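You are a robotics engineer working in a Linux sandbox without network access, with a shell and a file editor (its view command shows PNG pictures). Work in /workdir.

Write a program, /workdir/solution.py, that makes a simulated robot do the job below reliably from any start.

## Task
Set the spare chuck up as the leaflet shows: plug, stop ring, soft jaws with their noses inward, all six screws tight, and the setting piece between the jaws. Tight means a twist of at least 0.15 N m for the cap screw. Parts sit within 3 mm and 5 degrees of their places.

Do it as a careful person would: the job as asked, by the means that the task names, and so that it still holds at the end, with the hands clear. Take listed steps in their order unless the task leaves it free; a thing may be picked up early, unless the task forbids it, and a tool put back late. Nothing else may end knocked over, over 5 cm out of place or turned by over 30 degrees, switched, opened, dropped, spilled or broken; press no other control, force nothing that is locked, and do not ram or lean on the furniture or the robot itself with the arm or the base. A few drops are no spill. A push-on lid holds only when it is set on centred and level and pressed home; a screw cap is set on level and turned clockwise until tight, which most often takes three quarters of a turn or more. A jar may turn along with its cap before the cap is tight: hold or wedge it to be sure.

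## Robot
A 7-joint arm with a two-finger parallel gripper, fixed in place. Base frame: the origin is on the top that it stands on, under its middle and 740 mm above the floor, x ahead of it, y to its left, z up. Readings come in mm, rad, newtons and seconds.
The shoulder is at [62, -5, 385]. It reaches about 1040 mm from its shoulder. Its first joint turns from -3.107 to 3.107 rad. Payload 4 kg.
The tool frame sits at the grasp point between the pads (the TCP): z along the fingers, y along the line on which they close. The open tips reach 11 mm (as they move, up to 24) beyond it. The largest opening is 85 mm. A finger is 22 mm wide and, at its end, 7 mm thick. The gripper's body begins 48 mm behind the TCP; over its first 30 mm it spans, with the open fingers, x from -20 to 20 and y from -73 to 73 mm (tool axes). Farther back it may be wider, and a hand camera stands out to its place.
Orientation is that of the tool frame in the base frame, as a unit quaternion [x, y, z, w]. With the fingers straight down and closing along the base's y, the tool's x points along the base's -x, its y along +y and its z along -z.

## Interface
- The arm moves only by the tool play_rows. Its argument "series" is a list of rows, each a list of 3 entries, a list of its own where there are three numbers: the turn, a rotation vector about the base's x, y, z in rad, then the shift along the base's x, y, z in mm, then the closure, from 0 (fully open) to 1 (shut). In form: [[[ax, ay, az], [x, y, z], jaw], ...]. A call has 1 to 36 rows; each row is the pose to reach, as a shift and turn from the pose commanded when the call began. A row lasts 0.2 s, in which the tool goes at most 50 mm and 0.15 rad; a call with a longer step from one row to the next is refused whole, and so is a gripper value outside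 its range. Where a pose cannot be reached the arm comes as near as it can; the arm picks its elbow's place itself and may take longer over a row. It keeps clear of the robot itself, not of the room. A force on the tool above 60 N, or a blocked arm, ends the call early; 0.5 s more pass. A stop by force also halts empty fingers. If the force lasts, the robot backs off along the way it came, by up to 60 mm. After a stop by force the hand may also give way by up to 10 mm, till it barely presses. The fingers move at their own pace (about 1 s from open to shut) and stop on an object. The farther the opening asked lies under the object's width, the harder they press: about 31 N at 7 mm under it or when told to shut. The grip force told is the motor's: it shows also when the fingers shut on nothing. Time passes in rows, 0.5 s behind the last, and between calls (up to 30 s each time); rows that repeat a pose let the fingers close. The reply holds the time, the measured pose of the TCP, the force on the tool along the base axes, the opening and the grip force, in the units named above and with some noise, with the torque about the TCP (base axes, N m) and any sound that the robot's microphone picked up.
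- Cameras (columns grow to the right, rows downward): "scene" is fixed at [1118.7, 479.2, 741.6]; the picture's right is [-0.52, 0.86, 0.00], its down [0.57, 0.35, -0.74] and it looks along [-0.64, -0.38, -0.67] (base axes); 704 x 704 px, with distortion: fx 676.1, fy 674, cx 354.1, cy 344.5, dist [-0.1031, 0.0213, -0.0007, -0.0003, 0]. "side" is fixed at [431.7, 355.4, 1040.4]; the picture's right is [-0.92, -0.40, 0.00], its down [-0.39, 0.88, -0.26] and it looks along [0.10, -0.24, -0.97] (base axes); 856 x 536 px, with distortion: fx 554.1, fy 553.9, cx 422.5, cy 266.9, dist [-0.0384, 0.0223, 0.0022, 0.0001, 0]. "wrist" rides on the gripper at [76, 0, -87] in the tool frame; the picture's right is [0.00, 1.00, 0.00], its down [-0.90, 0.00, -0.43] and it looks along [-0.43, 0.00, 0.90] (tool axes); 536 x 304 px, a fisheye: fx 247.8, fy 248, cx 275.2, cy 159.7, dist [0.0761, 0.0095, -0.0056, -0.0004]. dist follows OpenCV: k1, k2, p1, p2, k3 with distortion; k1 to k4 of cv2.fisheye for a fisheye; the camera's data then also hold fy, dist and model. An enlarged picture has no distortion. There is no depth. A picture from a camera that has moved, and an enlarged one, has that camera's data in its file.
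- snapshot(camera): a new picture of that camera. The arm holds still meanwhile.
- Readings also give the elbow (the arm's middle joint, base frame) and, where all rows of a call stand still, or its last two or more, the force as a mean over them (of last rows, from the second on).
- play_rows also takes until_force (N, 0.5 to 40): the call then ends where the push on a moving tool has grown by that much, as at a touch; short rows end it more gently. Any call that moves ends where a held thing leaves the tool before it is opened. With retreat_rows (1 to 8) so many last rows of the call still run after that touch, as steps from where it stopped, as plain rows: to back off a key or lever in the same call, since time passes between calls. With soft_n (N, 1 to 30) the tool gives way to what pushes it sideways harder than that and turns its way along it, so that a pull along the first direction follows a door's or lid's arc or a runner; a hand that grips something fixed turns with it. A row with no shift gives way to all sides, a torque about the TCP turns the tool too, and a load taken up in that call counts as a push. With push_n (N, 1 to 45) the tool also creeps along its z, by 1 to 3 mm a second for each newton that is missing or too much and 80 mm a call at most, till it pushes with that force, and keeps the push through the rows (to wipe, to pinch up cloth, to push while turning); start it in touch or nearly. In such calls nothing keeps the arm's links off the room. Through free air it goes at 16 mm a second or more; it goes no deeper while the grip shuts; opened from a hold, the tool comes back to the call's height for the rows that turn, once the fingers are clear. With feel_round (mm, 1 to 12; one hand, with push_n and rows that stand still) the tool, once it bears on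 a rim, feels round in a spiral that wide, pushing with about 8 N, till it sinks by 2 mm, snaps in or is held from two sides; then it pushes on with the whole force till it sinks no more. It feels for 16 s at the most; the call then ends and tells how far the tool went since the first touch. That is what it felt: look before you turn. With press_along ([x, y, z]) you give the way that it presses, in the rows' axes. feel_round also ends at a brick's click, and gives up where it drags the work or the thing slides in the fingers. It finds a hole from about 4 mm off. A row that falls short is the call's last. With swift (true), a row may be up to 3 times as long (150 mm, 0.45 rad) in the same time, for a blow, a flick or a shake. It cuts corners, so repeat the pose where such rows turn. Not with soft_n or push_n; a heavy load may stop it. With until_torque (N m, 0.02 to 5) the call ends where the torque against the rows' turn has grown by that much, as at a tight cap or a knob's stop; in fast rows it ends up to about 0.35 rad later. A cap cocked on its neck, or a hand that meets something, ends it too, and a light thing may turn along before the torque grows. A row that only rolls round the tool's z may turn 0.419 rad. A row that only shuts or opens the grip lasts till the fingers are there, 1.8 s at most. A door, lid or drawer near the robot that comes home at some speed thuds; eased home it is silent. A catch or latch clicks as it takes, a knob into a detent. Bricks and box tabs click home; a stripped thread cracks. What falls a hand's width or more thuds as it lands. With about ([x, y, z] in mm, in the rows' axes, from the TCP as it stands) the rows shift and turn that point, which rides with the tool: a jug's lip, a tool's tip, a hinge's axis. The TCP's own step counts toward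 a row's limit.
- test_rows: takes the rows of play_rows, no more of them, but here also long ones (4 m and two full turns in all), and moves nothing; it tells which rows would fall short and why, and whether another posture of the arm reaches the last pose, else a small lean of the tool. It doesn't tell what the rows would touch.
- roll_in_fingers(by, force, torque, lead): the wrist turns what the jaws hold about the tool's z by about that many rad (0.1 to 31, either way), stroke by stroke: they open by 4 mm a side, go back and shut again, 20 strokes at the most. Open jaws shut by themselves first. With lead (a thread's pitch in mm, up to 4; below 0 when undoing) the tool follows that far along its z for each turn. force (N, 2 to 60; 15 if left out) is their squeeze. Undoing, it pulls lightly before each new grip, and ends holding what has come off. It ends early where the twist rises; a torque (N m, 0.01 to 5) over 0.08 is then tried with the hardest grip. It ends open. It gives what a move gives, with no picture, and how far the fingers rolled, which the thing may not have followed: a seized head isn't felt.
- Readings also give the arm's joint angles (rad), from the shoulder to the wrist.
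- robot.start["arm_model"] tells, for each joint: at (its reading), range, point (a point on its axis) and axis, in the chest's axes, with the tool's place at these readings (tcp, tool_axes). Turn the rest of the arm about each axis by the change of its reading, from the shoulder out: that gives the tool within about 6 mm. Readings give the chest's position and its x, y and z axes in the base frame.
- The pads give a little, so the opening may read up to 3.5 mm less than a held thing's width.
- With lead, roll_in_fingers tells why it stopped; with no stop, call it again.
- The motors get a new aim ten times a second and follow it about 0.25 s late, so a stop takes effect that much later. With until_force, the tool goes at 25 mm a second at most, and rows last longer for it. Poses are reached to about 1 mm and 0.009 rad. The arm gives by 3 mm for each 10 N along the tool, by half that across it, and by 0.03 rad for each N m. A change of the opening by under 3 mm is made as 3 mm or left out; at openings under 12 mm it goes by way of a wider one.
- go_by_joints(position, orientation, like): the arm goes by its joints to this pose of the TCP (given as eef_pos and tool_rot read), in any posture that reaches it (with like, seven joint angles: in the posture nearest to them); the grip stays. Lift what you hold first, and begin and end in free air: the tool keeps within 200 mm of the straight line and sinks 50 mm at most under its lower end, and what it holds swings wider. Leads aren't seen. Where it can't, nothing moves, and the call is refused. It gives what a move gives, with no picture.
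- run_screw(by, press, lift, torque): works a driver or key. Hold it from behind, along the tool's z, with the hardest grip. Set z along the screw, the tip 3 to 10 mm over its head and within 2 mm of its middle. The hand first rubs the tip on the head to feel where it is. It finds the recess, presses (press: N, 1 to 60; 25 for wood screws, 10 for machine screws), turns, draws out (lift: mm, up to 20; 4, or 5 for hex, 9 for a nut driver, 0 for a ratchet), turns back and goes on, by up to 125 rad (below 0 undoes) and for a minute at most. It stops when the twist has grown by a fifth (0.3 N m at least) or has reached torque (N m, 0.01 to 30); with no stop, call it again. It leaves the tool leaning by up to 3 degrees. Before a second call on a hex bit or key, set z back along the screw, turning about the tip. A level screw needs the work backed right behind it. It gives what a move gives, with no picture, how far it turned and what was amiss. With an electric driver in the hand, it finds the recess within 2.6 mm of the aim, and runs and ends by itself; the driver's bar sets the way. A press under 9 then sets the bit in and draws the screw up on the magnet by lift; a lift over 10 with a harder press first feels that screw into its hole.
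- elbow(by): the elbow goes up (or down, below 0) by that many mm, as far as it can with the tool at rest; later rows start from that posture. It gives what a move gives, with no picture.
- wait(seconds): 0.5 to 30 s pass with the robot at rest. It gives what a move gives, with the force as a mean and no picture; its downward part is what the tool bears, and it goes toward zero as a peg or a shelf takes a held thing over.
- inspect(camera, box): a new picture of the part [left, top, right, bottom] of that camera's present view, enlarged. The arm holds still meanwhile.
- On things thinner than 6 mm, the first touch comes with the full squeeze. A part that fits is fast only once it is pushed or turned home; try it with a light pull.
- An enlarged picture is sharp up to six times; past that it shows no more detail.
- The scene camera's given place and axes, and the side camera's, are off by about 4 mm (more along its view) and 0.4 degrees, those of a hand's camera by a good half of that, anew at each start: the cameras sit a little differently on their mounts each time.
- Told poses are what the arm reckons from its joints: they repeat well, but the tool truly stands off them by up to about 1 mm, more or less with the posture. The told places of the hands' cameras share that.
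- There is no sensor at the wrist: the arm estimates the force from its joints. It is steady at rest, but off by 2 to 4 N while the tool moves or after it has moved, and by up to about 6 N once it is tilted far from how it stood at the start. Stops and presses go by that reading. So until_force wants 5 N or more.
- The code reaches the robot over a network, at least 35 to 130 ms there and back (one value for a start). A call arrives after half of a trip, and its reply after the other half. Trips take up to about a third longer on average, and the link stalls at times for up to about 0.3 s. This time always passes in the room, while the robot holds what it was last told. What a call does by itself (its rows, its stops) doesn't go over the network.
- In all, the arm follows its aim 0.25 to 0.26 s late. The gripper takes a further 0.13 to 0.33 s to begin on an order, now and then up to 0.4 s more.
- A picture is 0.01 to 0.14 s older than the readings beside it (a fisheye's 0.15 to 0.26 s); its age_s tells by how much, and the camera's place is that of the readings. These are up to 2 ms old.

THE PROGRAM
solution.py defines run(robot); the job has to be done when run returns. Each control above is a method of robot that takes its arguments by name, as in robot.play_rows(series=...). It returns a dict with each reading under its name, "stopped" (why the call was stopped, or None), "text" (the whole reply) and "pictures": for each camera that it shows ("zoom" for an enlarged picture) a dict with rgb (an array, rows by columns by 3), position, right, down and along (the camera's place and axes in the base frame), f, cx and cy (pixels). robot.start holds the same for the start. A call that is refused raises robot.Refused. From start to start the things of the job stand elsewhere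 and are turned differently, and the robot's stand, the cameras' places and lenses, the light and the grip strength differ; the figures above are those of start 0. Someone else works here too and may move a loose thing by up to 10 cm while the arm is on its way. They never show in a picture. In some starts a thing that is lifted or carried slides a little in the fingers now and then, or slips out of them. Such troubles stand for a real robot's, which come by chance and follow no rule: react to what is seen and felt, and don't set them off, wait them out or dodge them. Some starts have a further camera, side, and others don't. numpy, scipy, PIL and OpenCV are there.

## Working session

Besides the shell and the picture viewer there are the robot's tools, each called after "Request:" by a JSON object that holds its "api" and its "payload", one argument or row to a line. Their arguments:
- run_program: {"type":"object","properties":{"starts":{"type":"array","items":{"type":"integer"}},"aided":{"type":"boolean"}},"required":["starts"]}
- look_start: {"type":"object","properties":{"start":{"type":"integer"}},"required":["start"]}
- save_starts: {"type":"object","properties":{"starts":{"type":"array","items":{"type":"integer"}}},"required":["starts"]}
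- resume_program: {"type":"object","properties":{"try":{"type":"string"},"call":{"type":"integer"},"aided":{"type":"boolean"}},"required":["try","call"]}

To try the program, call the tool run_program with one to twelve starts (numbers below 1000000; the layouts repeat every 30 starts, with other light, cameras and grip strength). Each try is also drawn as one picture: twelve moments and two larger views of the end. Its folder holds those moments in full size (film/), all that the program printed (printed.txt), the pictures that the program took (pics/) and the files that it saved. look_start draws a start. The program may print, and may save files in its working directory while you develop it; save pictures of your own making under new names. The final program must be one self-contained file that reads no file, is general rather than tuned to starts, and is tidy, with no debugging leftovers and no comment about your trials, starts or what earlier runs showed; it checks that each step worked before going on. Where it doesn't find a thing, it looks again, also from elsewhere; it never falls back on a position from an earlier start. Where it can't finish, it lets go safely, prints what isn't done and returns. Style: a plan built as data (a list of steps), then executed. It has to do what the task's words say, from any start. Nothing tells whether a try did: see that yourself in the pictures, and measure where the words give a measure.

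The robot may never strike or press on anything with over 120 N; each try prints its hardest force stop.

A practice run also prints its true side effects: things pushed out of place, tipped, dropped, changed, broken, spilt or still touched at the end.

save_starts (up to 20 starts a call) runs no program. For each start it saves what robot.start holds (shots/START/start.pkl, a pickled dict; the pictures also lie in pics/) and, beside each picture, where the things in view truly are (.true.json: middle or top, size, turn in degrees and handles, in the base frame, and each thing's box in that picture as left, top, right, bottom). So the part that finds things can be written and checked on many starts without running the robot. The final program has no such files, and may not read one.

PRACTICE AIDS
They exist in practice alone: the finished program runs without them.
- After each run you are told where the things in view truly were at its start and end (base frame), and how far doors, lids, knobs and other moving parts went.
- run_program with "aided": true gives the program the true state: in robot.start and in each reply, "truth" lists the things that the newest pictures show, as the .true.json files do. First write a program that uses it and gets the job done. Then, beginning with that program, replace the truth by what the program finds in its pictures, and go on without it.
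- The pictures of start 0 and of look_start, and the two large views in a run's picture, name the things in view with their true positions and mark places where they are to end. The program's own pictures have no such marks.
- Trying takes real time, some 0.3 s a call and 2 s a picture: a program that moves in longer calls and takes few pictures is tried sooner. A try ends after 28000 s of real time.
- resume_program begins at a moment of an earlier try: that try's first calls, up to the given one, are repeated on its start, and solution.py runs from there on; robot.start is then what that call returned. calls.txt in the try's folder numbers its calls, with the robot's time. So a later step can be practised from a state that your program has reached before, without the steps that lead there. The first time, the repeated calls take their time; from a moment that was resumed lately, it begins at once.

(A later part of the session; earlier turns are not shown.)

```bash
cd /workdir && cat src/a_geometry* src/b_things*
```

```text
"""Sets up the spare chuck: plug, stop ring, soft jaws, six tight screws and the setting piece.

Lengths are in mm and angles in rad. A pose is a 4 x 4 matrix, in the base frame unless it says otherwise.
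"""
import contextlib
import functools
import itertools
from collections import namedtuple

import cv2
import numpy as np
from scipy.optimize import least_squares
from scipy.spatial import ConvexHull
from scipy.spatial.transform import Rotation

X, Y, Z = np.eye(3)
DEG = np.pi / 180


class Trouble(Exception):
    """A step did not work."""


class Slip(Trouble):
    """The fingers lost what they held."""


# ---------------------------------------------------------------- geometry

def rot(vector):
    return Rotation.from_rotvec(vector).as_matrix()


def rotvec(matrix):
    return Rotation.from_matrix(matrix).as_rotvec()


def pose(place=(0, 0, 0), axes=np.eye(3)):
    result = np.eye(4)
    result[:3, :3], result[:3, 3] = axes, place
    return result


def level(x, y, z, yaw=0.0):
    return pose((x, y, z), rot(yaw * Z))


def inverse(frame):
    return pose(-frame[:3, :3].T @ frame[:3, 3], frame[:3, :3].T)


def carry(frame, points):
    return np.asarray(points, float) @ frame[:3, :3].T + frame[:3, 3]


def shifted(frame, shift):
    return pose(frame[:3, 3] + shift, frame[:3, :3])


def turned(frame, vector, pivot):
    """The frame turned by a rotation vector about a point."""
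    turn = rot(vector)
    return pose(pivot + turn @ (frame[:3, 3] - pivot), turn @ frame[:3, :3])


def between(start, end, share):
    """The pose that lies this share of the way from one pose to another."""
    turn = rotvec(end[:3, :3] @ start[:3, :3].T)
    return pose(start[:3, 3] + share * (end[:3, 3] - start[:3, 3]), rot(share * turn) @ start[:3, :3])


def gap(start, end):
    """The distance and the angle between two poses."""
    return np.linalg.norm(end[:3, 3] - start[:3, 3]), np.linalg.norm(rotvec(end[:3, :3] @ start[:3, :3].T))


def unit(vector):
    return vector / np.maximum(np.linalg.norm(vector, axis=-1, keepdims=True), 1e-12)


def wrap(angle):
    return (angle + np.pi) % (2 * np.pi) - np.pi


def heading(vector):
    return np.arctan2(vector[1], vector[0])


def towards(angle):
    return np.array([np.cos(angle), np.sin(angle), 0.0])


def swing(start, end):
    """The shortest rotation vector that takes one direction to another."""
    axis = np.cross(start, end)
    return unit(axis) * np.arctan2(np.linalg.norm(axis), np.dot(start, end))


def angle_between(a, b):
    return np.arctan2(np.linalg.norm(np.cross(a, b)), np.dot(a, b))


def apart(a, b):
    """The level distance between two poses."""
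    return np.linalg.norm(a[:2, 3] - b[:2, 3])


def box(low, high):
    return np.array(list(itertools.product(*zip(low, high))), float)


def prism(outline, *heights):
    return np.array([(x, y, z) for x, y in outline for z in heights], float)


def lathe(*profile, sides=40):
    """The corners of a turned body with this profile of (radius, height)."""
    return np.array([r * towards(2 * np.pi * k / sides) + z * Z for r, z in profile for k in range(sides)])


def circle(centre, radius, count=24):
    """Points and tangents round a level circle."""
    spokes = np.array([towards(2 * np.pi * k / count) for k in range(count)])
    return np.asarray(centre, float) + radius * spokes, np.cross(Z, spokes)


def line(start, end, spacing=2.0):
    """Points and tangents along a straight edge."""
    start, end = np.asarray(start, float), np.asarray(end, float)
    count = max(1, int(np.linalg.norm(end - start) / spacing))
    shares = (np.arange(count)[:, None] + 0.5) / count
    return start + shares * (end - start), np.tile(unit(end - start), (count, 1))


class Solid:
    """A convex body, the hull of its corners."""

    def __init__(self, corners, planes=None):
        self.corners = np.asarray(corners, float)
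        self.planes = np.unique(ConvexHull(self.corners).equations.round(4), axis=0) if planes is None else planes
        self.low, self.high = self.corners.min(axis=0), self.corners.max(axis=0)

    def at(self, frame):
        return Solid(carry(frame, self.corners), self.planes @ inverse(frame))

    def clearance(self, points):
        """A lower bound for each point's distance from the body, below zero inside it."""
        return (points @ self.planes[:, :3].T + self.planes[:, 3]).max(axis=-1)

    def height(self, points):
        """How high the body reaches over each point; 0 where it does not stand."""
        roof = self.planes[self.planes[:, 2] > 0.01]
        top = (-(points[:, :2] @ roof[:, :2].T + roof[:, 3]) / roof[:, 2]).min(axis=1)
        return np.where(self.clearance(np.c_[points[:, :2], top]) < 0.05, top, 0)

    def hides(self, points, eye):
        """Which of the points lie behind the body, as seen from the eye."""
        heights = points @ self.planes[:, :3].T + self.planes[:, 3] + 0.15
        slopes = (eye - points) @ self.planes[:, :3].T
        crossing = -heights / np.where(np.abs(slopes) < 1e-9, 1e-9, slopes)
        enters = np.where(slopes < 0, crossing, 0).max(axis=1)
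        leaves = np.where(slopes >= 0, crossing, 1).min(axis=1)
        return np.maximum(enters, 0) < leaves

    def edges(self, spacing):
        """Points along the edges, their tangents and the normals of the two faces that meet there."""
        hull, found = ConvexHull(self.corners), []
        for face, neighbours in enumerate(hull.neighbors):
            for corner, other in enumerate(neighbours):
                normals = hull.equations[[face, other], :3]
                if face < other and normals[0] @ normals[1] < 0.9999:
                    points, tangents = line(*hull.points[np.delete(hull.simplices[face], corner)], spacing)
                    found.append(np.hstack([points, tangents, np.tile(normals.ravel(), (len(points), 1))]))
        return np.vstack(found)


def unhidden(points, eye, screens):
    """Which of the points can be seen from the eye past all the screens."""
    free = np.ones(len(points), bool)
    low, high = points.min(axis=0, initial=np.inf).clip(max=eye), points.max(axis=0, initial=-np.inf).clip(min=eye)
    for screen in screens:
        if (screen.low < high).all() and (screen.high > low).all():
            free[free] = ~screen.hides(points[free], eye)
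    return free


def clearance(points, bodies, enough=20.0):
    """The least distance of the points from the bodies, up to what is enough."""
    low, high = points.min(axis=0) - enough, points.max(axis=0) + enough
    for body in bodies:
        if (body.low < high).all() and (body.high > low).all():
            near = points[((points > body.low - enough) & (points < body.high + enough)).all(axis=1)]
            enough = body.clearance(near).min(initial=enough)
    return enough


def terrain(points, bodies):
    """The height of the highest body over each point."""
    flat = points.reshape(-1, 3)
    heights = np.zeros(len(flat))
    for body in bodies:
        over = ((flat[:, :2] > body.low[:2]) & (flat[:, :2] < body.high[:2])).all(axis=1)
        heights[over] = np.maximum(heights[over], body.height(flat[over]))
    return heights.reshape(points.shape[:-1])


class Shape:
    """What a thing looks like: convex bodies, and marks such as the rims of holes on faces that look up or down."""

    def __init__(self, bodies, marks=(), under=(), spacing=2.0, creases=True, outlined=None):
        self.solids = [Solid(body) for body in bodies]
        rows = [solid.edges(spacing) for solid in self.solids[:outlined]]
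        plain = sum(len(row) for row in rows)
        for normal, group in ((Z, marks), (-Z, under)):
            rows += [np.hstack([p, t, np.tile(normal, (len(p), 2))]) for p, t in group]
        self.points, self.tangents, self.first, self.second = np.hsplit(np.vstack(rows), 4)
        self.drawn = creases & ((self.first * self.second).sum(axis=1) < 0.8)
        self.drawn[plain:] = True
        self.corners = np.vstack([solid.corners for solid in self.solids])
        self.middle = (self.corners.min(axis=0) + self.corners.max(axis=0)) / 2
        self.radius = np.linalg.norm(self.corners - self.middle, axis=1).max()
        self.round = np.ptp((self.corners @ circle((0, 0, 0), 1)[0].T).max(axis=0)) < 0.5

    def bodies(self, place):
        return [solid.at(place) for solid in self.solids]

    def visible(self, place, eye, screens=()):
        """The edge points and tangents that show from the eye; screens are bodies that may be in the way."""
        own_eye = carry(inverse(place), eye)
        sight = own_eye - self.points
        first, second = (self.first * sight).sum(axis=1) > 0, (self.second * sight).sum(axis=1) > 0
        shown = (first != second) | (self.drawn & first)
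        points, tangents = self.points[shown], self.tangents[shown]
        free = unhidden(carry(place, points), eye, [*self.bodies(place), *screens])
        return points[free], tangents[free]


# ---------------------------------------------------------------- the things of the job

FACE, MASTER_TOP, JAW_TOP = 70.0, 79.0, 107.0      # heights on the chuck
JAW_RADIUS = 58.0                                  # from the chuck's axis to the middle of a seated jaw
JAW_HOLES = (-12.0, 16.0)                          # along a jaw, whose nose points to -x
THIRDS = [2 * np.pi * k / 3 for k in range(3)]
BLOCK_HOLES = [(x, y) for x in (-32, 0, 32) for y in (-18, 18)]
HOLE_FLOOR = 6.0                                   # of the holes in the screw block and in the key's stand


def thrice(marks):
    return [(points @ rot(third * Z).T, tangents @ rot(third * Z).T) for third in THIRDS for points, tangents in marks]


def arc(radius, height, start, end):
    points, tangents = circle((0, 0, height), radius, 90)
    kept = slice(round(start / 4), round(end / 4))
    return points[kept], tangents[kept]


def rounded_box(low, high, radius):
    bulges = [unit(np.array(way, float)) for way in itertools.product((0, 1), repeat=3) if any(way)]
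    return np.vstack([box(np.add(low, radius * (1 - bulge)), np.subtract(high, radius * (1 - bulge))) for bulge in bulges])


CHUCK_BODIES = [lathe((85, 10), (85, FACE - 2), (83, FACE))] + [
    box((JAW_RADIUS - 30, -15, FACE), (JAW_RADIUS + 30, 15, MASTER_TOP)) @ rot(third * Z).T for third in THIRDS]
CHUCK_MARKS = ([circle((JAW_RADIUS + x, 0, MASTER_TOP), 4.0, 20) for x in JAW_HOLES]
               + [line((JAW_RADIUS + a, y, MASTER_TOP), (JAW_RADIUS + b, y, MASTER_TOP), 3)
                  for y in (-15, 15) for a, b in ((-28, -3), (8, 29))]
               + [line((JAW_RADIUS + 30, 5 * y, MASTER_TOP), (JAW_RADIUS + 30, 15 * y, MASTER_TOP), 3) for y in (-1, 1)]
               + [circle((-66.1, 0, FACE + 0.5), 3.85, 16), arc(83, FACE, 20, 100)])
CHUCK = Shape(CHUCK_BODIES, thrice(CHUCK_MARKS + [arc(24, FACE, 0, 120)]), outlined=0)
PLATE = Shape([box((-100, -100, 0), (100, 100, 10)), CHUCK_BODIES[0]], spacing=5)
BLOCK = Shape([box((-57.8, -31.8, 0), (57.8, 31.8, 20))], spacing=3)
KEY_STAND = Shape([box((-28.2, -22.2, 0), (28.2, 22.2, 40))], [circle((0, 0, 40), 4.6, 20)])
PLUG = Shape([lathe((22.5, 0), (23, 0.5), (23, 15.5), (22.5, 16)), lathe((8, 16), (8, 29), (7, 30), sides=24)])
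RING = Shape([lathe((24, 0), (25, 1), (25, 15), (24, 16))], [circle((0, 0, 16), 9.3)], [circle((0, 0, 0), 9.3)])
JAW = Shape([prism([(x, side * y) for x, y in ((29.85, 14.85), (-21.9, 14.85), (-29.85, 6.9)) for side in (1, -1)], 0.15, 27.85)],
            [circle((x, 0, 28), 7.8) for x in JAW_HOLES], [circle((x, 0, 0), 4.5, 16) for x in JAW_HOLES])
SCREW = Shape([lathe((6.5, 25), (6.5, 32.7), sides=32), lathe((3, 0), (4, 1), (4, 25), sides=24)],
              [circle((0, 0, 33), 3.3, 18)], spacing=1.0)
PIECE = Shape([lathe((26.25, 0), (27.75, 1.5), (27.75, 38.5), (26.25, 40))])
KEY = Shape([rounded_box((-37.8, -8.85, 94), (37.8, 8.85, 116), 4.3), lathe((3.46, 0), (3.46, 94), sides=6)], creases=False)

# Behind the leaflet stands a wall; it is given in the bench's frame, whose y points from the chuck to the front edge.
WALL = Solid(box((-900, -700, 0), (900, -400, 1200)))
FRONT_MARGIN = 170.0                               # nothing is carried nearer to the front edge than this y

# The leaflet is a leaning board; its origin lies in the middle of its lower edge.
LEAFLET = Solid([(x, y, z) for x in (-215, 215) for y, z in ((-4, 0), (130, 268), (195, 0))])
LEAFLET_SPOTS = [(colour, np.array([(x, z / 2, z) for x, z in spots])) for colour, spots in (
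    ("brass", [(-50, 66), (-60, 64), (-40, 64), (152, 57), (-15, 112), (51, 81)]),
    ("red", [(50, 184), (36, 184), (64, 184), (85, 231)]),
    ("steel", [(x, z) for x in range(-200, 201, 40) for z in (5, 120)]))] + [
    ("bench", np.array([(x, -10, 0) for x in range(-200, 201, 20)]))]

# The pads close on `point` of a thing across `width`, with their lowest corner `depth` below that point.
# `ways` are the headings of the closing line on the thing as it rests, or None where any will do.
# `lean` is how far the fingers may lean from the vertical, in degrees.
Grip = namedtuple("Grip", "point width depth ways lean", defaults=[54])
ACROSS, ALONG = (np.pi / 2, -np.pi / 2), (0, np.pi)


class Stance:
    """One way in which a thing rests.

    `turns` counts the turns about the vertical that leave its look as it was; `tipped` is its turn from upright, in degrees.
    It is looked for on tops up to the height `ceiling`, by the colour at its `anchor`, which is mostly where it is gripped.
    """

    def __init__(self, name, shape, colour, turns, grips=(), tipped=(0, 0, 0), floor=0.0, ceiling=115, anchor=None):
        self.name, self.shape, self.colour, self.turns, self.grips = name, shape, colour, turns, grips
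        self.quarters, self.ceiling = round(np.linalg.norm(tipped) / 90), ceiling
        axes = rot(np.multiply(tipped, DEG))
        corners = shape.corners @ axes.T
        low, high = corners.min(axis=0), corners.max(axis=0)
        self.rest = pose((*-(low + high)[:2] / 2, floor - low[2]), axes)
        self.half = (high - low)[:2] / 2
        self.anchor = np.array(anchor or (grips[0].point if grips else shape.middle), float)
        self.top = self.seen_from_above()
        spokes = circle((0, 0, 0), 1)[0]
        reach = (carry(self.rest, shape.corners) @ spokes.T).max(axis=0)[:, None]
        self.rim = spokes * (1.2 * reach + 3) + self.top[:, 2].mean() * Z
        self.ground = spokes * (reach + 25)

    def seen_from_above(self):
        """Points spread over the upper surface."""
        points = np.array([(x, y, 0) for x in np.linspace(-0.8, 0.8, 7) for y in np.linspace(-0.75, 0.75, 5)]) * (*self.half, 0)
        heights = terrain(points, self.shape.bodies(self.rest))
        return (points + heights[:, None] * Z)[heights > 0]


CHUCK_BODY = Stance("chuck", Shape(CHUCK_BODIES[:1], spacing=5), "steel", np.inf, floor=10)
WHOLE_CHUCK = Stance("chuck", CHUCK, "steel", 3, floor=10)
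BASE_PLATE = Stance("base plate", PLATE, "black", 4)
SCREW_BLOCK = Stance("screw block", BLOCK, "blue", 2)
STAND = Stance("key stand", KEY_STAND, "blue", 2)
KEY_IN_STAND = Stance("key", KEY, "orange", 2, [Grip((0, 0, 105), 18, 21, ACROSS, lean=0)], floor=HOLE_FLOOR)
SCREW_IN_BLOCK = Stance("screw", SCREW, "black", np.inf, [Grip((0, 0, 29.5), 13, 5, None)], floor=HOLE_FLOOR)
AS_LAID_OUT = [
    Stance("setting piece", PIECE, "brass", np.inf, [Grip((0, 0, 32), 55, 9, None)]),
    Stance("stop ring", RING, "red", np.inf, [Grip((0, 0, 11), 50, 6, None)]),
    Stance("soft jaw", JAW, "steel", 1, [Grip((1, 0, 18), 30, 12, ACROSS), Grip((0, 0, 20), 60, 9, ALONG)]),
    Stance("plug", PLUG, "black", np.inf, [Grip((0, 0, 24), 16, 6.5, None), Grip((0, 0, 11), 46, 6, None)]),
]
TOPPLED = [
    Stance("setting piece", PIECE, "brass", 2, [Grip((0, 0, 22), 55, 14, ACROSS), Grip((0, 0, 20), 40, 10, ALONG)], (0, 90, 0)),
    Stance("stop ring", RING, "red", 2, [Grip((0, 0, 10), 50, 12, ACROSS), Grip((-16, 0, 8), 16, 7, ALONG)], (0, 90, 0)),
    *[Stance("soft jaw", JAW, "steel", 1, [Grip((0, 0, 18), 60, 10, ALONG), Grip((1, 0, 14), 28, 10, ACROSS)], (side, 0, 0)) for side in (90, -90)],
    Stance("soft jaw", JAW, "steel", 1, [Grip((0, 0, 18), 30, 12, ACROSS)], (0, 90, 0)),
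    Stance("soft jaw", JAW, "steel", 1, [Grip((0, 0, 12), 60, 10, ALONG), Grip((1, 0, 12), 30, 10, ACROSS)], (180, 0, 0)),
    Stance("plug", PLUG, "black", 1, [Grip((0, 0, 10), 46, 12, ACROSS)], (0, 90, 0)),
    *[Stance("plug", PLUG, "black", 1, [Grip((0, 0, 8), 46, 10, ACROSS)], (0, angle, 0)) for angle in (137, 180)],
    Stance("screw", SCREW, "black", 1, [Grip((0, 0, 29), 13, 5, ACROSS), Grip((0, 0, 16.5), 33, 3, ALONG, lean=30),
                                        Grip((0, 0, 23), 13, 4.4, ACROSS, lean=6), Grip((0, 0, 35), 13, 5.6, ACROSS, lean=6)], (0, 84, 0)),
    Stance("key", KEY, "orange", 1, [Grip((0, 0, 105), 76, 7, ALONG), Grip((0, 0, 75), 6.5, 5, ALONG, lean=18)], (87, 0, 0)),
    Stance("screw", SCREW, "black", np.inf, [Grip((0, 0, 29.5), 13, 5, None)], ceiling=25),
    Stance("screw", SCREW, "black", np.inf, [Grip((0, 0, 7), 8, 7, None)], (180, 0, 0), ceiling=25),
    Stance("key", KEY, "orange", 2, [Grip((0, 0, 22), 6.5, 10, None)], (180, 0, 0), ceiling=25, anchor=(0, 0, 105)),
]


def stances_of(name):
    """The ways in which a thing may rest on a level top."""
    return [stance for stance in AS_LAID_OUT + TOPPLED if stance.name == name]
```

```bash
cd /workdir && cat src/d_arm*
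```

```text
# ---------------------------------------------------------------- the arm

FINGERS_DOWN = np.diag([-1.0, 1.0, -1.0])
ROBOT_STAND = [box((-112, -127, 66), (112, 217, 102)), lathe((112, 0), (112, 70), sides=16),
               lathe((52, 100), (52, 440), sides=12) + (60, 0, 0), lathe((55, 100), (55, 1200), sides=12) + (-50, 165, 0)]


def tip_reach(opening):
    """How far the finger tips stand beyond the TCP; they swing on links of 57 mm."""
    return np.sqrt(57.15 ** 2 - (opening / 2 - 5) ** 2) - 32.7


def hand_axes(yaw, tilt=0.0):
    """Fingers down and the camera looking along yaw; a tilt leans the fingers to the camera's side."""
    return rot(yaw * Z) @ FINGERS_DOWN @ rot(tilt * Y)


def skin(low, high, spacing):
    """Points on the faces of a box."""
    ticks = [np.linspace(a, b, int(np.ceil(abs(b - a) / spacing)) + 1) for a, b in zip(low, high)]
    points = np.array(list(itertools.product(*ticks)))
    return points[((points == low) | (points == high)).any(axis=1)]


HAND_BODY = np.vstack([skin((-20, -73, -80), (20, 73, -48), 16), skin((-44, -24, -115), (-20, 24, -70), 14),
                       skin((64, -15, -120), (100, 15, -82), 13), skin((30, -48, -175), (74, 48, -140), 16),
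                       lathe(*[(41, z) for z in range(-92, -210, -14)], sides=16),
                       lathe(*[(52, z) for z in range(-210, -340, -30)], sides=12)])
PAD = np.vstack([skin((-11, 0, -18), (11, 7, 0), 5.5), skin((-12, 0, -38), (12, 12, -22), 8)])
KNUCKLE = skin((-19, 2, -62), (19, 31, -41), 12)


def hand_points(opening):
    """Points all over the hand, in the tool frame."""
    finger = np.vstack([PAD, KNUCKLE]) + (0, opening / 2, tip_reach(opening))
    return np.vstack([finger, finger * (1, -1, 1), HAND_BODY])


def hand_screens(opening, tool):
    """The fingers and the palm as bodies that hide things from a camera."""
    finger = np.vstack([box((-11.5, 0.1, -38), (11.5, 7.5, 0.5)), box((-13, 3, -50), (13, 14, -30))]) + (0, opening / 2, tip_reach(opening))
    return [Solid(carry(tool, corners)) for corners in (finger, finger * (1, -1, 1), box((-20, -73, -110), (20, 73, -48)))]


class Linkage:
    """The arm as shoulder, elbow and wrist, for planning."""

    def __init__(self, start):
        model = start["arm_model"]
        points = np.array(model["point"])
        self.shoulder = start["chest position"] + points[0] * (1, 1, 0) + points[1] * Z
        self.upper, self.fore, self.hand = (np.linalg.norm(b - a) for a, b in
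                                            ((points[1], points[3]), (points[3], points[5]), (points[5], model["tcp"])))
        self.low, self.high = np.array(model["range"]).T

    def forward(self, joints):
        upper = Rotation.from_euler("ZY", joints[:2]).as_matrix()
        fore = upper @ Rotation.from_euler("ZY", (-joints[2], joints[3])).as_matrix()
        hand = fore @ Rotation.from_euler("ZYZ", (-joints[4], joints[5], np.pi - joints[6])).as_matrix()
        return pose(self.shoulder + self.upper * upper[:, 2] + self.fore * fore[:, 2] + self.hand * hand[:, 2], hand)

    def follow(self, joints, tool):
        """The joint angles nearest to these that give the pose."""
        def misses(trial):
            reached = self.forward(trial)
            return np.r_[(reached - tool)[:3, 3], 300 * rotvec(reached[:3, :3] @ tool[:3, :3].T), 10 * (trial - joints)]

        return least_squares(misses, joints, max_nfev=12).x

    def posture(self, tool, spare=3.0):
        """Joint angles for the pose with the elbow as nearly on top as may be, or None if it is out of reach."""
        wrist = tool[:3, 3] - self.hand * tool[:3, 2] - self.shoulder
        span = np.linalg.norm(wrist)
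        longest, shortest = (np.hypot(self.upper + self.fore * np.cos(bend), self.fore * np.sin(bend))
                             for bend in (self.low[3], self.high[3]))
        if not shortest + spare < span < longest - spare:
            return None
        bend = np.arccos((span ** 2 - self.upper ** 2 - self.fore ** 2) / (2 * self.upper * self.fore))
        lift = np.arctan2(self.fore * np.sin(bend), self.upper + self.fore * np.cos(bend))
        on_top = rot(lift * unit(np.cross(wrist, Z))) @ unit(wrist)
        for swivel in (0, 0.25, -0.25, 0.5, -0.5):
            elbow = rot(swivel * unit(wrist)) @ on_top
            first = heading(elbow), angle_between(Z, elbow)
            upper = Rotation.from_euler("ZY", first).as_matrix()
            third = -heading(upper.T @ (wrist - self.upper * elbow))
            rest = (upper @ Rotation.from_euler("ZY", (-third, bend)).as_matrix()).T @ tool[:3, :3]
            fifth, sixth = heading(rest[:, 2]), angle_between(Z, rest[:, 2])
            if abs(fifth) > np.pi / 2:
                fifth, sixth = wrap(fifth + np.pi), -sixth
            last = heading((Rotation.from_euler("ZY", (fifth, sixth)).as_matrix().T @ rest)[:, 0])
            joints = np.array([*first, third, bend, -fifth, sixth, wrap(np.pi - last)])
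            margin = np.array([0.1, 0.1, 0.1, 0, 0.1, 0.1, 0.2])
            if (joints > self.low + margin).all() and (joints < self.high - margin).all():
                return joints
        return None


class Arm:
    """Moves to absolute poses and takes pictures."""

    def __init__(self, robot):
        self.robot = robot
        self.linkage = Linkage(robot.start)
        self.cameras = robot.start["pictures"]
        self.take(robot.start)
        self.aim = self.tool
        self.mount = self.told_mount = inverse(self.tool) @ camera_pose(self.cameras["wrist"])
        self.closure = 1 - min(self.opening / 85, 1)
        self.corrections = {camera: np.zeros(3) for camera in self.cameras if camera != "wrist"}

    def take(self, reading):
        self.reading = reading
        self.tool = pose(reading["eef_pos"], Rotation.from_quat(reading["tool_rot"]).as_matrix())
        self.joints = np.array(reading["joint angles"])
        self.opening = reading["grip_width"]
        self.settled = False

    def call(self, control, aim, **arguments):
        """Runs a control; the aim is the pose that it leaves commanded. Gives the reason if it was stopped."""
        try:
            self.take(getattr(self.robot, control)(**arguments))
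        except self.robot.Refused as refusal:
            raise Trouble(f"the robot refused {control}: {refusal}") from None
        self.aim = self.tool if self.reading["stopped"] else aim
        return self.reading["stopped"]

    def play(self, poses, rests=0, **options):
        """Goes through the poses, one to a row, and stays at the last one for some more rows."""
        poses = poses + poses[-1:] * rests
        for first in range(0, len(poses), 36):
            part, rows, turn = poses[first:first + 36], [], np.zeros(3)
            for frame in part:
                short = rotvec(frame[:3, :3] @ self.aim[:3, :3].T)
                turn = min(short, short - 2 * np.pi * unit(short), key=lambda way: np.linalg.norm(way - turn))
                rows.append([turn.tolist(), (frame[:3, 3] - self.aim[:3, 3]).tolist(), self.closure])
            stopped = self.call("play_rows", part[-1], series=rows, **options)
            if stopped:
                return stopped
        self.settled = rests > 0
        return None

    def move(self, *goals, speed=150, **options):
        """Goes straight from each pose to the next."""
        poses = []
        for start, goal in zip((self.aim, *goals), goals):
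            distance, angle = gap(start, goal)
            count = int(np.ceil(max(distance / (0.2 * speed), angle / 0.1, 1)))
            poses += [between(start, goal, row / count) for row in range(1, count + 1)]
        return self.play(poses, **options)

    def feel_to(self, *goals, force=8, speed=25):
        """Goes slowly, up to a touch on the last stretch; tells whether there was one."""
        start, goal = (self.aim, *goals)[-2:]
        stopped = self.move(*goals, speed=speed, until_force=force)
        if stopped:
            way = goal[:3, 3] - start[:3, 3]
            on_line = between(start, goal, (self.tool[:3, 3] - start[:3, 3]) @ way / (way @ way))
            if gap(on_line, self.tool)[0] < 1.5:
                self.aim = on_line
        return bool(stopped)

    def swing_to(self, goal, joints, halvings=2):
        """Goes by the joints, and in shorter stretches where the robot refuses the whole."""
        quaternion = Rotation.from_matrix(goal[:3, :3]).as_quat()
        try:
            return self.call("go_by_joints", goal, position=goal[:3, 3].tolist(), orientation=quaternion.tolist(), like=joints.tolist())
        except Trouble:
            if not halvings:
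                raise
        middle = (self.joints + joints) / 2
        return self.swing_to(self.linkage.forward(middle), middle, halvings - 1) or self.swing_to(goal, joints, halvings - 1)

    def grip(self, opening):
        self.closure = float(np.clip(1 - opening / 85, 0, 1))
        self.call("play_rows", self.aim, series=[[[0, 0, 0], [0, 0, 0], self.closure]])
        self.settled = True

    def rest(self):
        self.call("wait", self.aim, seconds=0.5)
        self.settled = True

    def view(self, picture, camera):
        """The picture with the best known pose of its camera."""
        view = View(picture)
        if camera == "wrist":
            view.tool = self.tool = pose(self.tool[:3, 3], view.pose[:3, :3] @ self.told_mount[:3, :3].T)
            view.pose, view.screens = self.tool @ self.mount, hand_screens(self.opening, self.tool)
        else:
            view.pose = shifted(view.pose, self.corrections[camera])
        return view

    def snapshot(self, camera):
        return self.view(self.robot.snapshot(camera=camera)["pictures"][camera], camera)

    def look(self, point, radius, camera="wrist"):
        """An enlarged picture of a ball round the point, or of the nearest place that the camera sees."""
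        picture = self.cameras[camera]
        if not self.settled:
            self.rest()
        frame = self.tool @ self.mount if camera == "wrist" else shifted(camera_pose(picture), self.corrections[camera])
        local, size = carry(inverse(frame), point), np.array(picture["rgb"].shape[1::-1])
        pixel = np.clip(raw_pixels(picture, local)[0], 0, size)
        half = max(picture["f"] * np.arctan2(radius, np.linalg.norm(local)), 30)
        edges = *np.maximum(pixel - half, 0), *np.minimum(pixel + half, size)
        return self.view(self.robot.inspect(camera=camera, box=[int(edge) for edge in edges])["pictures"]["zoom"], camera)


def calibrate(views, places, mount):
    """Fits the chuck's pose and the true place of the hand's camera to pictures from several sides.

    `places` are the poses in which each picture by itself shows the chuck.
    """
    freedom = np.array([20, 20, 0.02, 0.004, 0.004, 0.5, 3, 3, 3, 0.006, 0.006, 0.006])
    change, first = np.zeros(12), places[0]

    def apply(by):
        true_mount = mount @ pose(by[6:9], rot(by[9:]))
        for view in views:
            view.pose = view.tool @ true_mount
        return shifted(turned(first, by[3:6], carry(first, FACE * Z)), by[:3]), true_mount

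    def misses(by):
        chuck = apply(by)[0]
        return np.concatenate([((view.project(carry(chuck, points[found])) - pixels[found]) * normals[found]).sum(axis=1)
                               / view.scale(carry(chuck, FACE * Z)) for view, points, pixels, normals, found in matches])

    for reach, softness in ((2.5, 3.0), (2.0, 0.5), (1.2, 0.3), (0.8, 0.2), (0.8, 0.2)):
        matches = []
        for view, place in zip(views, places):
            points, tangents = CHUCK.visible(place, view.eye)
            matches.append((view, points, *view.nearest_edges(carry(place, points), tangents @ place[:3, :3].T, reach)))
        change = least_squares(lambda by: np.append(softened(misses(by), softness), 0.4 * by / freedom), change,
                               x_scale=[1, 1, 1, 0.01, 0.01, 0.01] * 2, max_nfev=15).x
        places = [apply(change)[0]] * len(views)
    quality = (np.abs(misses(change)) < 0.4).sum() / sum(len(match[1]) for match in matches)
    return (*apply(change), quality)
```

```bash
cd /workdir && cat src/c_vision* src/e_finding*
```

```text
# ---------------------------------------------------------------- pictures

def camera_pose(picture):
    axes = np.array([picture["right"], picture["down"], picture["along"]]).T
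    return pose(picture["position"], rot(rotvec(axes)))


def raw_pixels(picture, points):
    """Where points, given in the camera's frame, lie in its own distorted picture."""
    matrix = np.array([[picture["f"], 0, picture["cx"]], [0, picture.get("fy", picture["f"]), picture["cy"]], [0, 0, 1]])
    project = cv2.fisheye.projectPoints if picture.get("model") == "fisheye" else cv2.projectPoints
    distortion = np.array(picture.get("dist", np.zeros(4)), float)
    return project(np.reshape(points, (-1, 1, 3)), np.zeros(3), np.zeros(3), matrix, distortion)[0].reshape(-1, 2)


def sample(image, pixels):
    flat = np.ascontiguousarray(pixels, np.float32).reshape(-1, pixels.shape[-2], 2)
    values = cv2.remap(image, flat, None, cv2.INTER_LINEAR, borderMode=cv2.BORDER_REPLICATE)
    return values.reshape(pixels.shape[:-1] + image.shape[2:])


class View:
    """A picture without distortion, with the pose of its camera and the parts of the hand that hide things in it."""

    def __init__(self, picture):
        self.pose, self.screens = camera_pose(picture), []
        self.focal = np.array([picture["f"], picture.get("fy", picture["f"])])
        self.centre = np.array([picture["cx"], picture["cy"]]) - 0.5
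        self.rgb = np.ascontiguousarray(picture["rgb"])
        if "dist" in picture:
            matrix = np.vstack([np.c_[np.diag(self.focal), self.centre], Z])
            self.rgb = cv2.undistort(self.rgb, matrix, np.array(picture["dist"], float))
        self.size = np.array(self.rgb.shape[1::-1])
        self.tones = cv2.GaussianBlur(16 * np.sqrt(self.rgb.astype(np.float32)), (0, 0), 0.9)

    def colours(self):
        return colour_map(self)

    @property
    def eye(self):
        return self.pose[:3, 3]

    def project(self, points):
        local = (points - self.eye) @ self.pose[:3, :3]
        return local[..., :2] / np.maximum(local[..., 2:], 1.0) * self.focal + self.centre

    def on_plane(self, pixels, height):
        rays = np.c_[(pixels - self.centre) / self.focal, np.ones(len(pixels))] @ self.pose[:3, :3].T
        return self.eye + rays * (height - self.eye[2]) / np.minimum(rays[:, 2:], -1e-3)

    def shows(self, pixels, margin=2):
        return ((pixels > margin) & (pixels < self.size - 1 - margin)).all(axis=-1)

    def scale(self, point):
        """Pixels to the mm at that point."""
        return self.focal[0] / max((point - self.eye) @ self.pose[:3, 2], 1.0)

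    def normals(self, points, tangents):
        along = unit(self.project(points + 0.1 * tangents) - self.project(points))
        return along[..., ::-1] * (-1, 1)

    def edge_field(self, blur):
        """For each pixel a tensor that gives the strength, up to about 1, of an edge in any direction."""
        smooth = cv2.GaussianBlur(self.tones, (0, 0), max(0.5 * blur, 0.3))
        gx, gy = (cv2.Sobel(smooth, cv2.CV_32F, *order, scale=max(blur, 2.0) / 16) for order in ((1, 0), (0, 1)))
        tensor = np.dstack([(gx * gx).sum(axis=2), (gx * gy).sum(axis=2), (gy * gy).sum(axis=2)])
        return tensor / (tensor[..., :1] + tensor[..., 2:] + 12.0 ** 2)

    def nearest_edges(self, points, tangents, reach):
        """Searches across each model edge; gives the pixel found, the normal, and whether an edge is there."""
        pixels, normals = self.project(points), self.normals(points, tangents)
        count = max(4, int(2 * reach * self.scale(points.mean(axis=0))))
        steps = 0.5 * np.arange(-count - 2, count + 3)
        across = pixels[:, None] + steps[:, None] * normals[:, None]
        along = (normals[:, ::-1] * (1, -1))[:, None]
        profile = sum(sample(self.tones, across + side * along) for side in (-1.5, 0, 1.5)) / 3
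        slope = np.linalg.norm(profile[:, 2:] - profile[:, :-2], axis=2)
        before, peak, after, steps = slope[:, :-2], slope[:, 1:-1], slope[:, 2:], steps[2:-2]
        worth = np.where((peak >= before) & (peak > after), np.sqrt(peak), 0) * (1 - 0.6 * (steps / steps[-1]) ** 2)
        best = np.arange(len(points)), worth.argmax(axis=1)
        bend = np.minimum(before[best] - 2 * peak[best] + after[best], -1e-6)
        offset = steps[best[1]] + np.clip(0.25 * (before[best] - after[best]) / bend, -0.5, 0.5)
        found = (worth[best] > 0) & (peak[best] > 2.5) & self.shows(pixels)
        return pixels + offset[:, None] * normals, normals, found


Fit = namedtuple("Fit", "pose quality")
ON_A_TOP = np.array([20, 20, 0.01, 0.0005, 0.0005, 0.5])
NEARLY_LEVEL = np.array([3, 3, 2, 0.03, 0.03, 0.05])
IN_A_HOLE = np.array([3, 3, 0.01, 0.1, 0.1, 0.01])
AT_ONE_DEPTH = np.array([20, 20, 0.01, 0.5, 0.5, 0.5])
IN_THE_PADS = np.array([3, 0.5, 3, 0.01, 0.1, 0.01])


def edge_scores(view, field, shape, guess, shifts, screens=(), most=160):
    """How well the shape's edges fall on those of the field, for each shift from the guessed pose."""
    points, tangents = shape.visible(guess, view.eye, screens)
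    if len(points) < 8:
        return np.zeros(len(shifts))
    stride = 1 + len(points) // most
    points, tangents = carry(guess, points[::stride]), tangents[::stride] @ guess[:3, :3].T
    u, v = view.normals(points, tangents).T
    pixels = view.project(points + shifts[:, None])
    tensor = sample(field, pixels)
    across = tensor[..., 0] * u * u + 2 * tensor[..., 1] * u * v + tensor[..., 2] * v * v
    return ((1.5 * across - 0.5 * (tensor[..., 0] + tensor[..., 2])) * view.shows(pixels)).mean(axis=1)


def best_guesses(view, shape, guesses, shifts, blur, screens=(), keep=3):
    """Tries each guessed pose at each shift and gives those whose edges fall best on the picture's."""
    field = view.edge_field(blur * view.scale(carry(guesses[0], shape.middle)))
    scores = np.array([edge_scores(view, field, shape, guess, shifts, screens) for guess in guesses])
    return [shifted(guesses[at], shifts[scores[at].argmax()]) for at in np.argsort(-scores.max(axis=1))[:keep]]


def grid(first, second, reach, step):
    """Shifts that cover a disc in the plane of two directions."""
    steps = step * np.arange(-int(reach / step), int(reach / step) + 1)
    return np.array([a * first + b * second for a in steps for b in steps if np.hypot(a, b) <= reach + 1e-6])


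def softened(misses, scale):
    """Residuals in which stray edges count for little."""
    return np.sign(misses) * scale * np.sqrt(np.log1p((misses / scale) ** 2))


def refine(view, shape, guess, freedom=ON_A_TOP, axes=np.eye(3), screens=(), reaches=(2.0, 1.2, 0.7, 0.5)):
    """Fits the shape's edges to the picture. Freedom: how far it may shift along and turn about the axes."""
    pivot = carry(guess, shape.middle)
    scale = view.scale(pivot)
    grain = max(1.0, 3.0 / scale)
    change, quality = np.zeros(6), 0.0

    def moved(by):
        return shifted(turned(guess, axes @ by[3:], pivot), axes @ by[:3])

    def misses(by):
        return ((view.project(carry(moved(by), points[found])) - pixels[found]) * normals[found]).sum(axis=1) / scale

    for reach in reaches:
        place = moved(change)
        points, tangents = shape.visible(place, view.eye, [*view.screens, *screens])
        if len(points) < 20:
            return Fit(place, 0.0)
        pixels, normals, found = view.nearest_edges(carry(place, points), tangents @ place[:3, :3].T, reach * grain)
        change = least_squares(lambda by: np.append(softened(misses(by), 0.25 * reach * grain), 0.4 * by / freedom), change,
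                               x_scale=[1, 1, 1, 0.03, 0.03, 0.03], max_nfev=8).x
        quality = (np.abs(misses(change)) < 0.25 * grain).sum() / len(points)
    return Fit(moved(change), quality)


def best_fit(fits):
    return max(fits, key=lambda fit: fit.quality)


# ---------------------------------------------------------------- finding things

BENCH_TINT = np.array([0.25, -0.28])               # log(red / green), log(blue / green)
TINTS = {"bench": (0, 0), "steel": (-0.24, 0.27), "blue": (-0.66, 0.74), "red": (1.1, -0.1),
         "orange": (0.43, -0.48), "brass": (-0.04, -0.53), "other": (-0.55, 0.1)}
COLOURS = [*TINTS, "black"]
SURE_FIT, FAIR_FIT = 0.65, 0.45                    # shares of a thing's edges that a close picture shows in their places

# A score over 1 comes from a close look. A thing that has `fallen` may lie in any way.
Sighting = namedtuple("Sighting", "stance pose score fallen", defaults=[False])


def colour_map(view):
    """Names each pixel's colour, judged against the bench's in the same picture."""
    light = np.log(cv2.GaussianBlur(view.rgb.astype(np.float32), (0, 0), 0.8) + 4)
    tints = light[..., [0, 2]] - light[..., 1:2]
    bench, brightness = BENCH_TINT, np.log(95)
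    for window in (0.12, 0.08):
        near = np.linalg.norm(tints - bench, axis=2) < window
        if near.mean() > 0.03:
            bench, brightness = np.median(tints[near], axis=0), np.median(light[..., 1][near])
    names = np.argmin([np.linalg.norm(tints - bench - tint, axis=2) for tint in TINTS.values()], axis=0)
    dark = np.isin(names, [COLOURS.index("steel"), COLOURS.index("other")]) & (light[..., 1] < brightness - 0.3)
    return np.where(dark, COLOURS.index("black"), names)


def share(view, points, colour):
    """Which part of the points, along their last but one axis, has that colour in the picture."""
    pixels = view.project(points)
    columns, rows = np.moveaxis(np.clip(pixels.round(), 0, view.size - 1).astype(int), -1, 0)
    shown = view.shows(pixels, 0)
    return ((view.colours[rows, columns] == COLOURS.index(colour)) & shown).sum(axis=-1) / np.maximum(shown.sum(axis=-1), 0.6 * shown.shape[-1])


def colour_score(view, stance, places, yaw):
    """How well the colours fit the thing standing on the bench at each of the places."""
    top, rim, ground = (places[:, None] + points @ rot(yaw * Z).T for points in (stance.top, stance.rim, stance.ground))
    return share(view, top, stance.colour) * (1 - share(view, rim, stance.colour)) * np.minimum(share(view, ground, "bench") / 0.3, 1)


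def in_sight(view, points, screens):
    return view.shows(view.project(points)) & unhidden(points, view.eye, [*view.screens, *screens])


def yaws(stance, step):
    span = 2 * np.pi / stance.turns
    count = max(1, round(span / step))
    return (np.arange(count) - count // 2) * span / count


def under_colour(view, colour, height, step, centre, reach):
    """Places on the bench, near the centre, over which that colour would lie if it were at that height."""
    pixels = np.argwhere(view.colours[::2, ::2] == COLOURS.index(colour))[:, ::-1] * 2.0
    places = np.unique((view.on_plane(pixels, height) / step).round(), axis=0) * (step, step, 0)
    return places[np.linalg.norm((places - centre)[:, :2], axis=1) < reach]


def colour_peaks(view, stance, centre, reach, screens):
    """Level poses at which the colours suggest the thing, the likeliest first."""
    step, height = stance.half.min() / 3, stance.top[:, 2].mean()
    places = under_colour(view, stance.colour, height, step, centre, reach)
    places = places[in_sight(view, places + height * Z, screens)]
    if not len(places):
        return []
    turns = yaws(stance, 15 * DEG)
    scores = np.array([colour_score(view, stance, places, yaw) for yaw in turns])
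    best, peaks = scores.max(axis=0), []
    while len(peaks) < 8 and best.max() > 0.25:
        at = best.argmax()
        peaks.append(level(*places[at], turns[scores[:, at].argmax()]))
        best[np.linalg.norm(places - places[at], axis=1) < 1.2 * stance.half.max()] = 0
    return peaks


def pin_down(view, stance, guess, reach, screens=(), turning=True):
    """The best fit of a resting thing's edges within some reach of a guessed level pose."""
    blur = max(0.8, reach / 6, 1.5 / view.scale(guess[:3, 3]))
    turns = yaws(stance, min(2 * blur / stance.half.max(), 0.2)) if turning else [0.0]
    guesses = best_guesses(view, stance.shape, [guess @ level(0, 0, 0, yaw) @ stance.rest for yaw in turns],
                           grid(X, Y, reach, blur / 1.5), blur, [*view.screens, *screens], keep=4)
    fit = best_fit(refine(view, stance.shape, start, screens=screens) for start in guesses)
    if stance is SCREW_IN_BLOCK and fit.quality < SURE_FIT:
        return best_fit([fit, refine(view, stance.shape, fit.pose, IN_A_HOLE, screens=screens)])
    return fit


def footing(stance, place):
    """The level pose under a resting thing."""
    frame = place @ inverse(stance.rest)
    return level(*frame[:3, 3], heading(frame[:3, 0]))


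def sightings(view, stance, centre, reach, screens=()):
    """Where the picture shows things in this stance, the surest first."""
    found = []
    for peak in colour_peaks(view, stance, centre, reach, screens):
        fit = pin_down(view, stance, peak, 0.6 * stance.half.min() + 3, screens)
        foot = footing(stance, fit.pose)
        score = fit.quality * colour_score(view, stance, foot[None, :3, 3], heading(foot[:3, 0]))[0]
        found.append(Sighting(stance, fit.pose, score))
    return sorted(found, key=lambda sighting: -sighting.score)


def find_leaflet(view, centre):
    """The leaflet's pose and how well its drawings and its lower edge fit there."""
    anchor = LEAFLET_SPOTS[0][1][0]
    places = under_colour(view, "brass", anchor[2], 4, centre, 600)
    best = Fit(None, 0.0)
    for yaw in np.arange(0, 360, 1.5) * DEG if len(places) else ():
        origins = places - rot(yaw * Z) @ (anchor * (1, 1, 0))
        scores = np.prod([(share(view, origins[:, None] + spots @ rot(yaw * Z).T, colour) + 0.2) / 1.2
                          for colour, spots in LEAFLET_SPOTS], axis=0)
        if scores.max() > best.quality:
            best = Fit(level(*origins[scores.argmax()], yaw), scores.max())
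    return best


def fit_in_fingers(view, shape, expected, tool):
    """Fits a held thing, which may have slid and turned in the plane of the pads."""
    across, closing, along = tool[:3, :3].T
    guesses = [turned(expected, degrees * DEG * closing, carry(tool, 15 * Z)) for degrees in np.arange(-16, 16.1, 2)]
    slides = grid(across, along, max(14, shape.radius / 3), 1.0)
    guesses = [expected, *best_guesses(view, shape, guesses, slides, 1.2, view.screens, keep=2)]

    def credibility(fit):
        slide = np.linalg.norm(carry(fit.pose, shape.middle) - carry(expected, shape.middle))
        return fit.quality - (0.25 * slide + 5 * gap(fit.pose, expected)[1]) / shape.radius

    fits = [refine(view, shape, guess, IN_THE_PADS, tool[:3, :3]) for guess in guesses]
    return max(fits, key=lambda fit: credibility(fit) + 0.06 * (fit is fits[0]))


def likeliest_slide(view, point, shift, depth_doubt):
    """Weighs the shift that one picture shows: its depth is in doubt, and a held thing mostly slides downward."""
    ray, likely = unit(point - view.eye), np.diag([0.5, 0.5, 4.0]) ** 2
    return likely @ np.linalg.solve(likely + 0.3 ** 2 * np.eye(3) + depth_doubt ** 2 * np.outer(ray, ray), shift)


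def shank_shows(view, place, screens):
    """Whether something dark lies across the bright jaw round the head of a screw that should stand in it."""
    points = carry(place, circle(30 * Z, 11, 36)[0])
    points = points[in_sight(view, points, [*SCREW.bodies(place), *screens])]
    if len(points) < 12:
        return False
    tones = np.sort(sample(view.tones, view.project(points)).mean(axis=-1).ravel())
    return tones[1] < 0.47 * np.median(tones)


def anchor(sighting):
    return carry(sighting.pose, sighting.stance.anchor)


def edge_peaks(view, stance, centre, reach, bodies):
    """Sightings of the thing on the bench or on top of a body, wherever its colour and its edges suggest it."""
    step, scale = np.clip(stance.half.min() / 4, 1.6, 3), view.scale(centre)
    rest = shifted(stance.rest, -carry(stance.rest, stance.anchor) * (1, 1, 0))
    places = centre * (1, 1, 0) + grid(X, Y, reach, step)
    places[:, 2] = terrain(places, bodies)
    anchors = places + carry(rest, stance.anchor)
    gaps = np.ones((1 + int(stance.half.min() * scale),) * 2, np.uint8)
    coloured = cv2.morphologyEx((view.colours == COLOURS.index(stance.colour)).astype(np.uint8), cv2.MORPH_CLOSE, gaps)
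    likely = np.concatenate([sample(coloured, pixels) for pixels in np.array_split(view.project(anchors), 16)]) > 0
    likely &= places[:, 2] < stance.ceiling
    places = places[likely][in_sight(view, anchors[likely], bodies)]
    field, found = view.edge_field(1.3 * step * scale), []
    tiles = (places / 50).round()
    for tile in np.unique(tiles, axis=0):
        own = places[(tiles == tile).all(axis=1)]
        guesses = [level(*own.mean(axis=0), yaw) @ rest for yaw in yaws(stance, 2.5 * step / stance.half.max())]
        scores = np.array([edge_scores(view, field, stance.shape, guess, own - own.mean(axis=0), most=90) for guess in guesses])
        turn, at = np.unravel_index(scores.argmax(), scores.shape)
        found.append(Sighting(stance, shifted(guesses[turn], own[at] - own.mean(axis=0)), scores.max()))
    return found


def attitudes(shape, step=15 * DEG):
    """Turns that cover all the ways in which the shape may lie."""
    angles = []
    for tip in np.arange(0, np.pi + 0.01, step):
        spins = np.linspace(0, 2 * np.pi, 1 if shape.round else max(1, round(2 * np.pi * np.sin(tip) / step)), endpoint=False)
        angles += [(yaw, tip, spin) for yaw in np.arange(0, 2 * np.pi - 0.01, step) for spin in spins]
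    return Rotation.from_euler("ZYZ", angles).as_matrix()


def daylight(shape, place, bodies):
    """The gap under a thing in that pose; below zero where it would stick in the bench or in a body."""
    points = carry(place, shape.points)
    return min(points[:, 2].min(), clearance(points, bodies), clearance(carry(place, [shape.middle]), bodies))


def level_fit(view, sighting, bodies):
    """The thing near the sighting, in whichever stance it fits best as it rests on a level top."""
    pixel, found = view.project(anchor(sighting)[None]), []
    supports = {round(footing(sighting.stance, sighting.pose)[2, 3]), round(float(terrain(anchor(sighting), bodies)))}
    for stance, support in itertools.product(stances_of(sighting.stance.name), supports):
        rest = shifted(stance.rest, -carry(stance.rest, stance.anchor) * (1, 1, 0))
        place = view.on_plane(pixel, support + carry(rest, stance.anchor)[2])[0]
        guesses = [level(*place[:2], support, yaw) @ rest for yaw in yaws(stance, 4 / stance.half.max())]
        fit = best_fit(refine(view, stance.shape, guess, screens=bodies)
                       for guess in best_guesses(view, stance.shape, guesses, grid(X, Y, 11, 1.3), 2.0, view.screens))
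        rests = support < stance.ceiling and abs(daylight(stance.shape, fit.pose, bodies)) < 2
        found.append(Sighting(stance, fit.pose, fit.quality * rests))
    return max(found, key=lambda seen: seen.score)


def resting_fit(view, shape, place, bodies, blur):
    """Fits a thing in any attitude, at the depth at which it touches what it lies on."""
    ray = unit(carry(place, shape.middle) - view.eye)
    for reaches in ((2 * blur, 2 * blur, blur), (2.0, 1.2), (0.7, 0.5)):
        fit = refine(view, shape, place, AT_ONE_DEPTH, rot(swing(Z, ray)), bodies, reaches)
        place = fit.pose
        for step in (16, 8, 4, 2, 1, 0.5, 0.25):
            place = shifted(place, np.sign(daylight(shape, place, bodies)) * step * ray)
    like_a_hole = shape is SCREW and abs(place[:3, 2] @ ray) > 0.94 and abs(place[2, 2]) > 0.65
    return Fit(place, fit.quality * (gap(place, fit.pose)[0] < 4 and not like_a_hole))


def leaning_fit(view, sighting, bodies, guesses):
    """The thing near the sighting, however it leans; its stance is the one that comes nearest."""
    shape = sighting.stance.shape
    fit = best_fit(resting_fit(view, shape, guess, bodies, 2.0) for guess in guesses)
    if fit.quality < SURE_FIT + 0.1:
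        blur = 1 + shape.radius / 18
        guesses = [pose(anchor(sighting) - axes @ sighting.stance.anchor, axes) for axes in attitudes(shape)]
        guesses = best_guesses(view, shape, guesses, grid(*view.pose[:3, :2].T, 5 * blur, blur), blur, keep=10)
        fit = best_fit([fit, *(resting_fit(view, shape, guess, bodies, blur) for guess in guesses)])

    def upright_share(stance):
        """The cosine of the lean from that stance."""
        up, own = fit.pose[2, :3], stance.rest[2, :3]
        return np.cos(np.arccos(up[2]) - np.arccos(own[2])) if shape.round else up @ own

    stance = max(stances_of(sighting.stance.name), key=upright_share)
    spin = heading(fit.pose[2, :3]) - heading(stance.rest[2, :3]) if shape.round else 0
    return Sighting(stance, fit.pose @ level(0, 0, 0, spin), fit.quality)


def identify(view, sighting, bodies):
    """How the thing near a sighting lies: flat on a level top, unless another way fits clearly better."""
    flat = level_fit(view, sighting, bodies)
    leaning = leaning_fit(view, sighting, bodies, [sighting.pose, flat.pose]) if flat.score < SURE_FIT + 0.1 else flat
    return leaning if leaning.score > flat.score + 0.1 else flat
```

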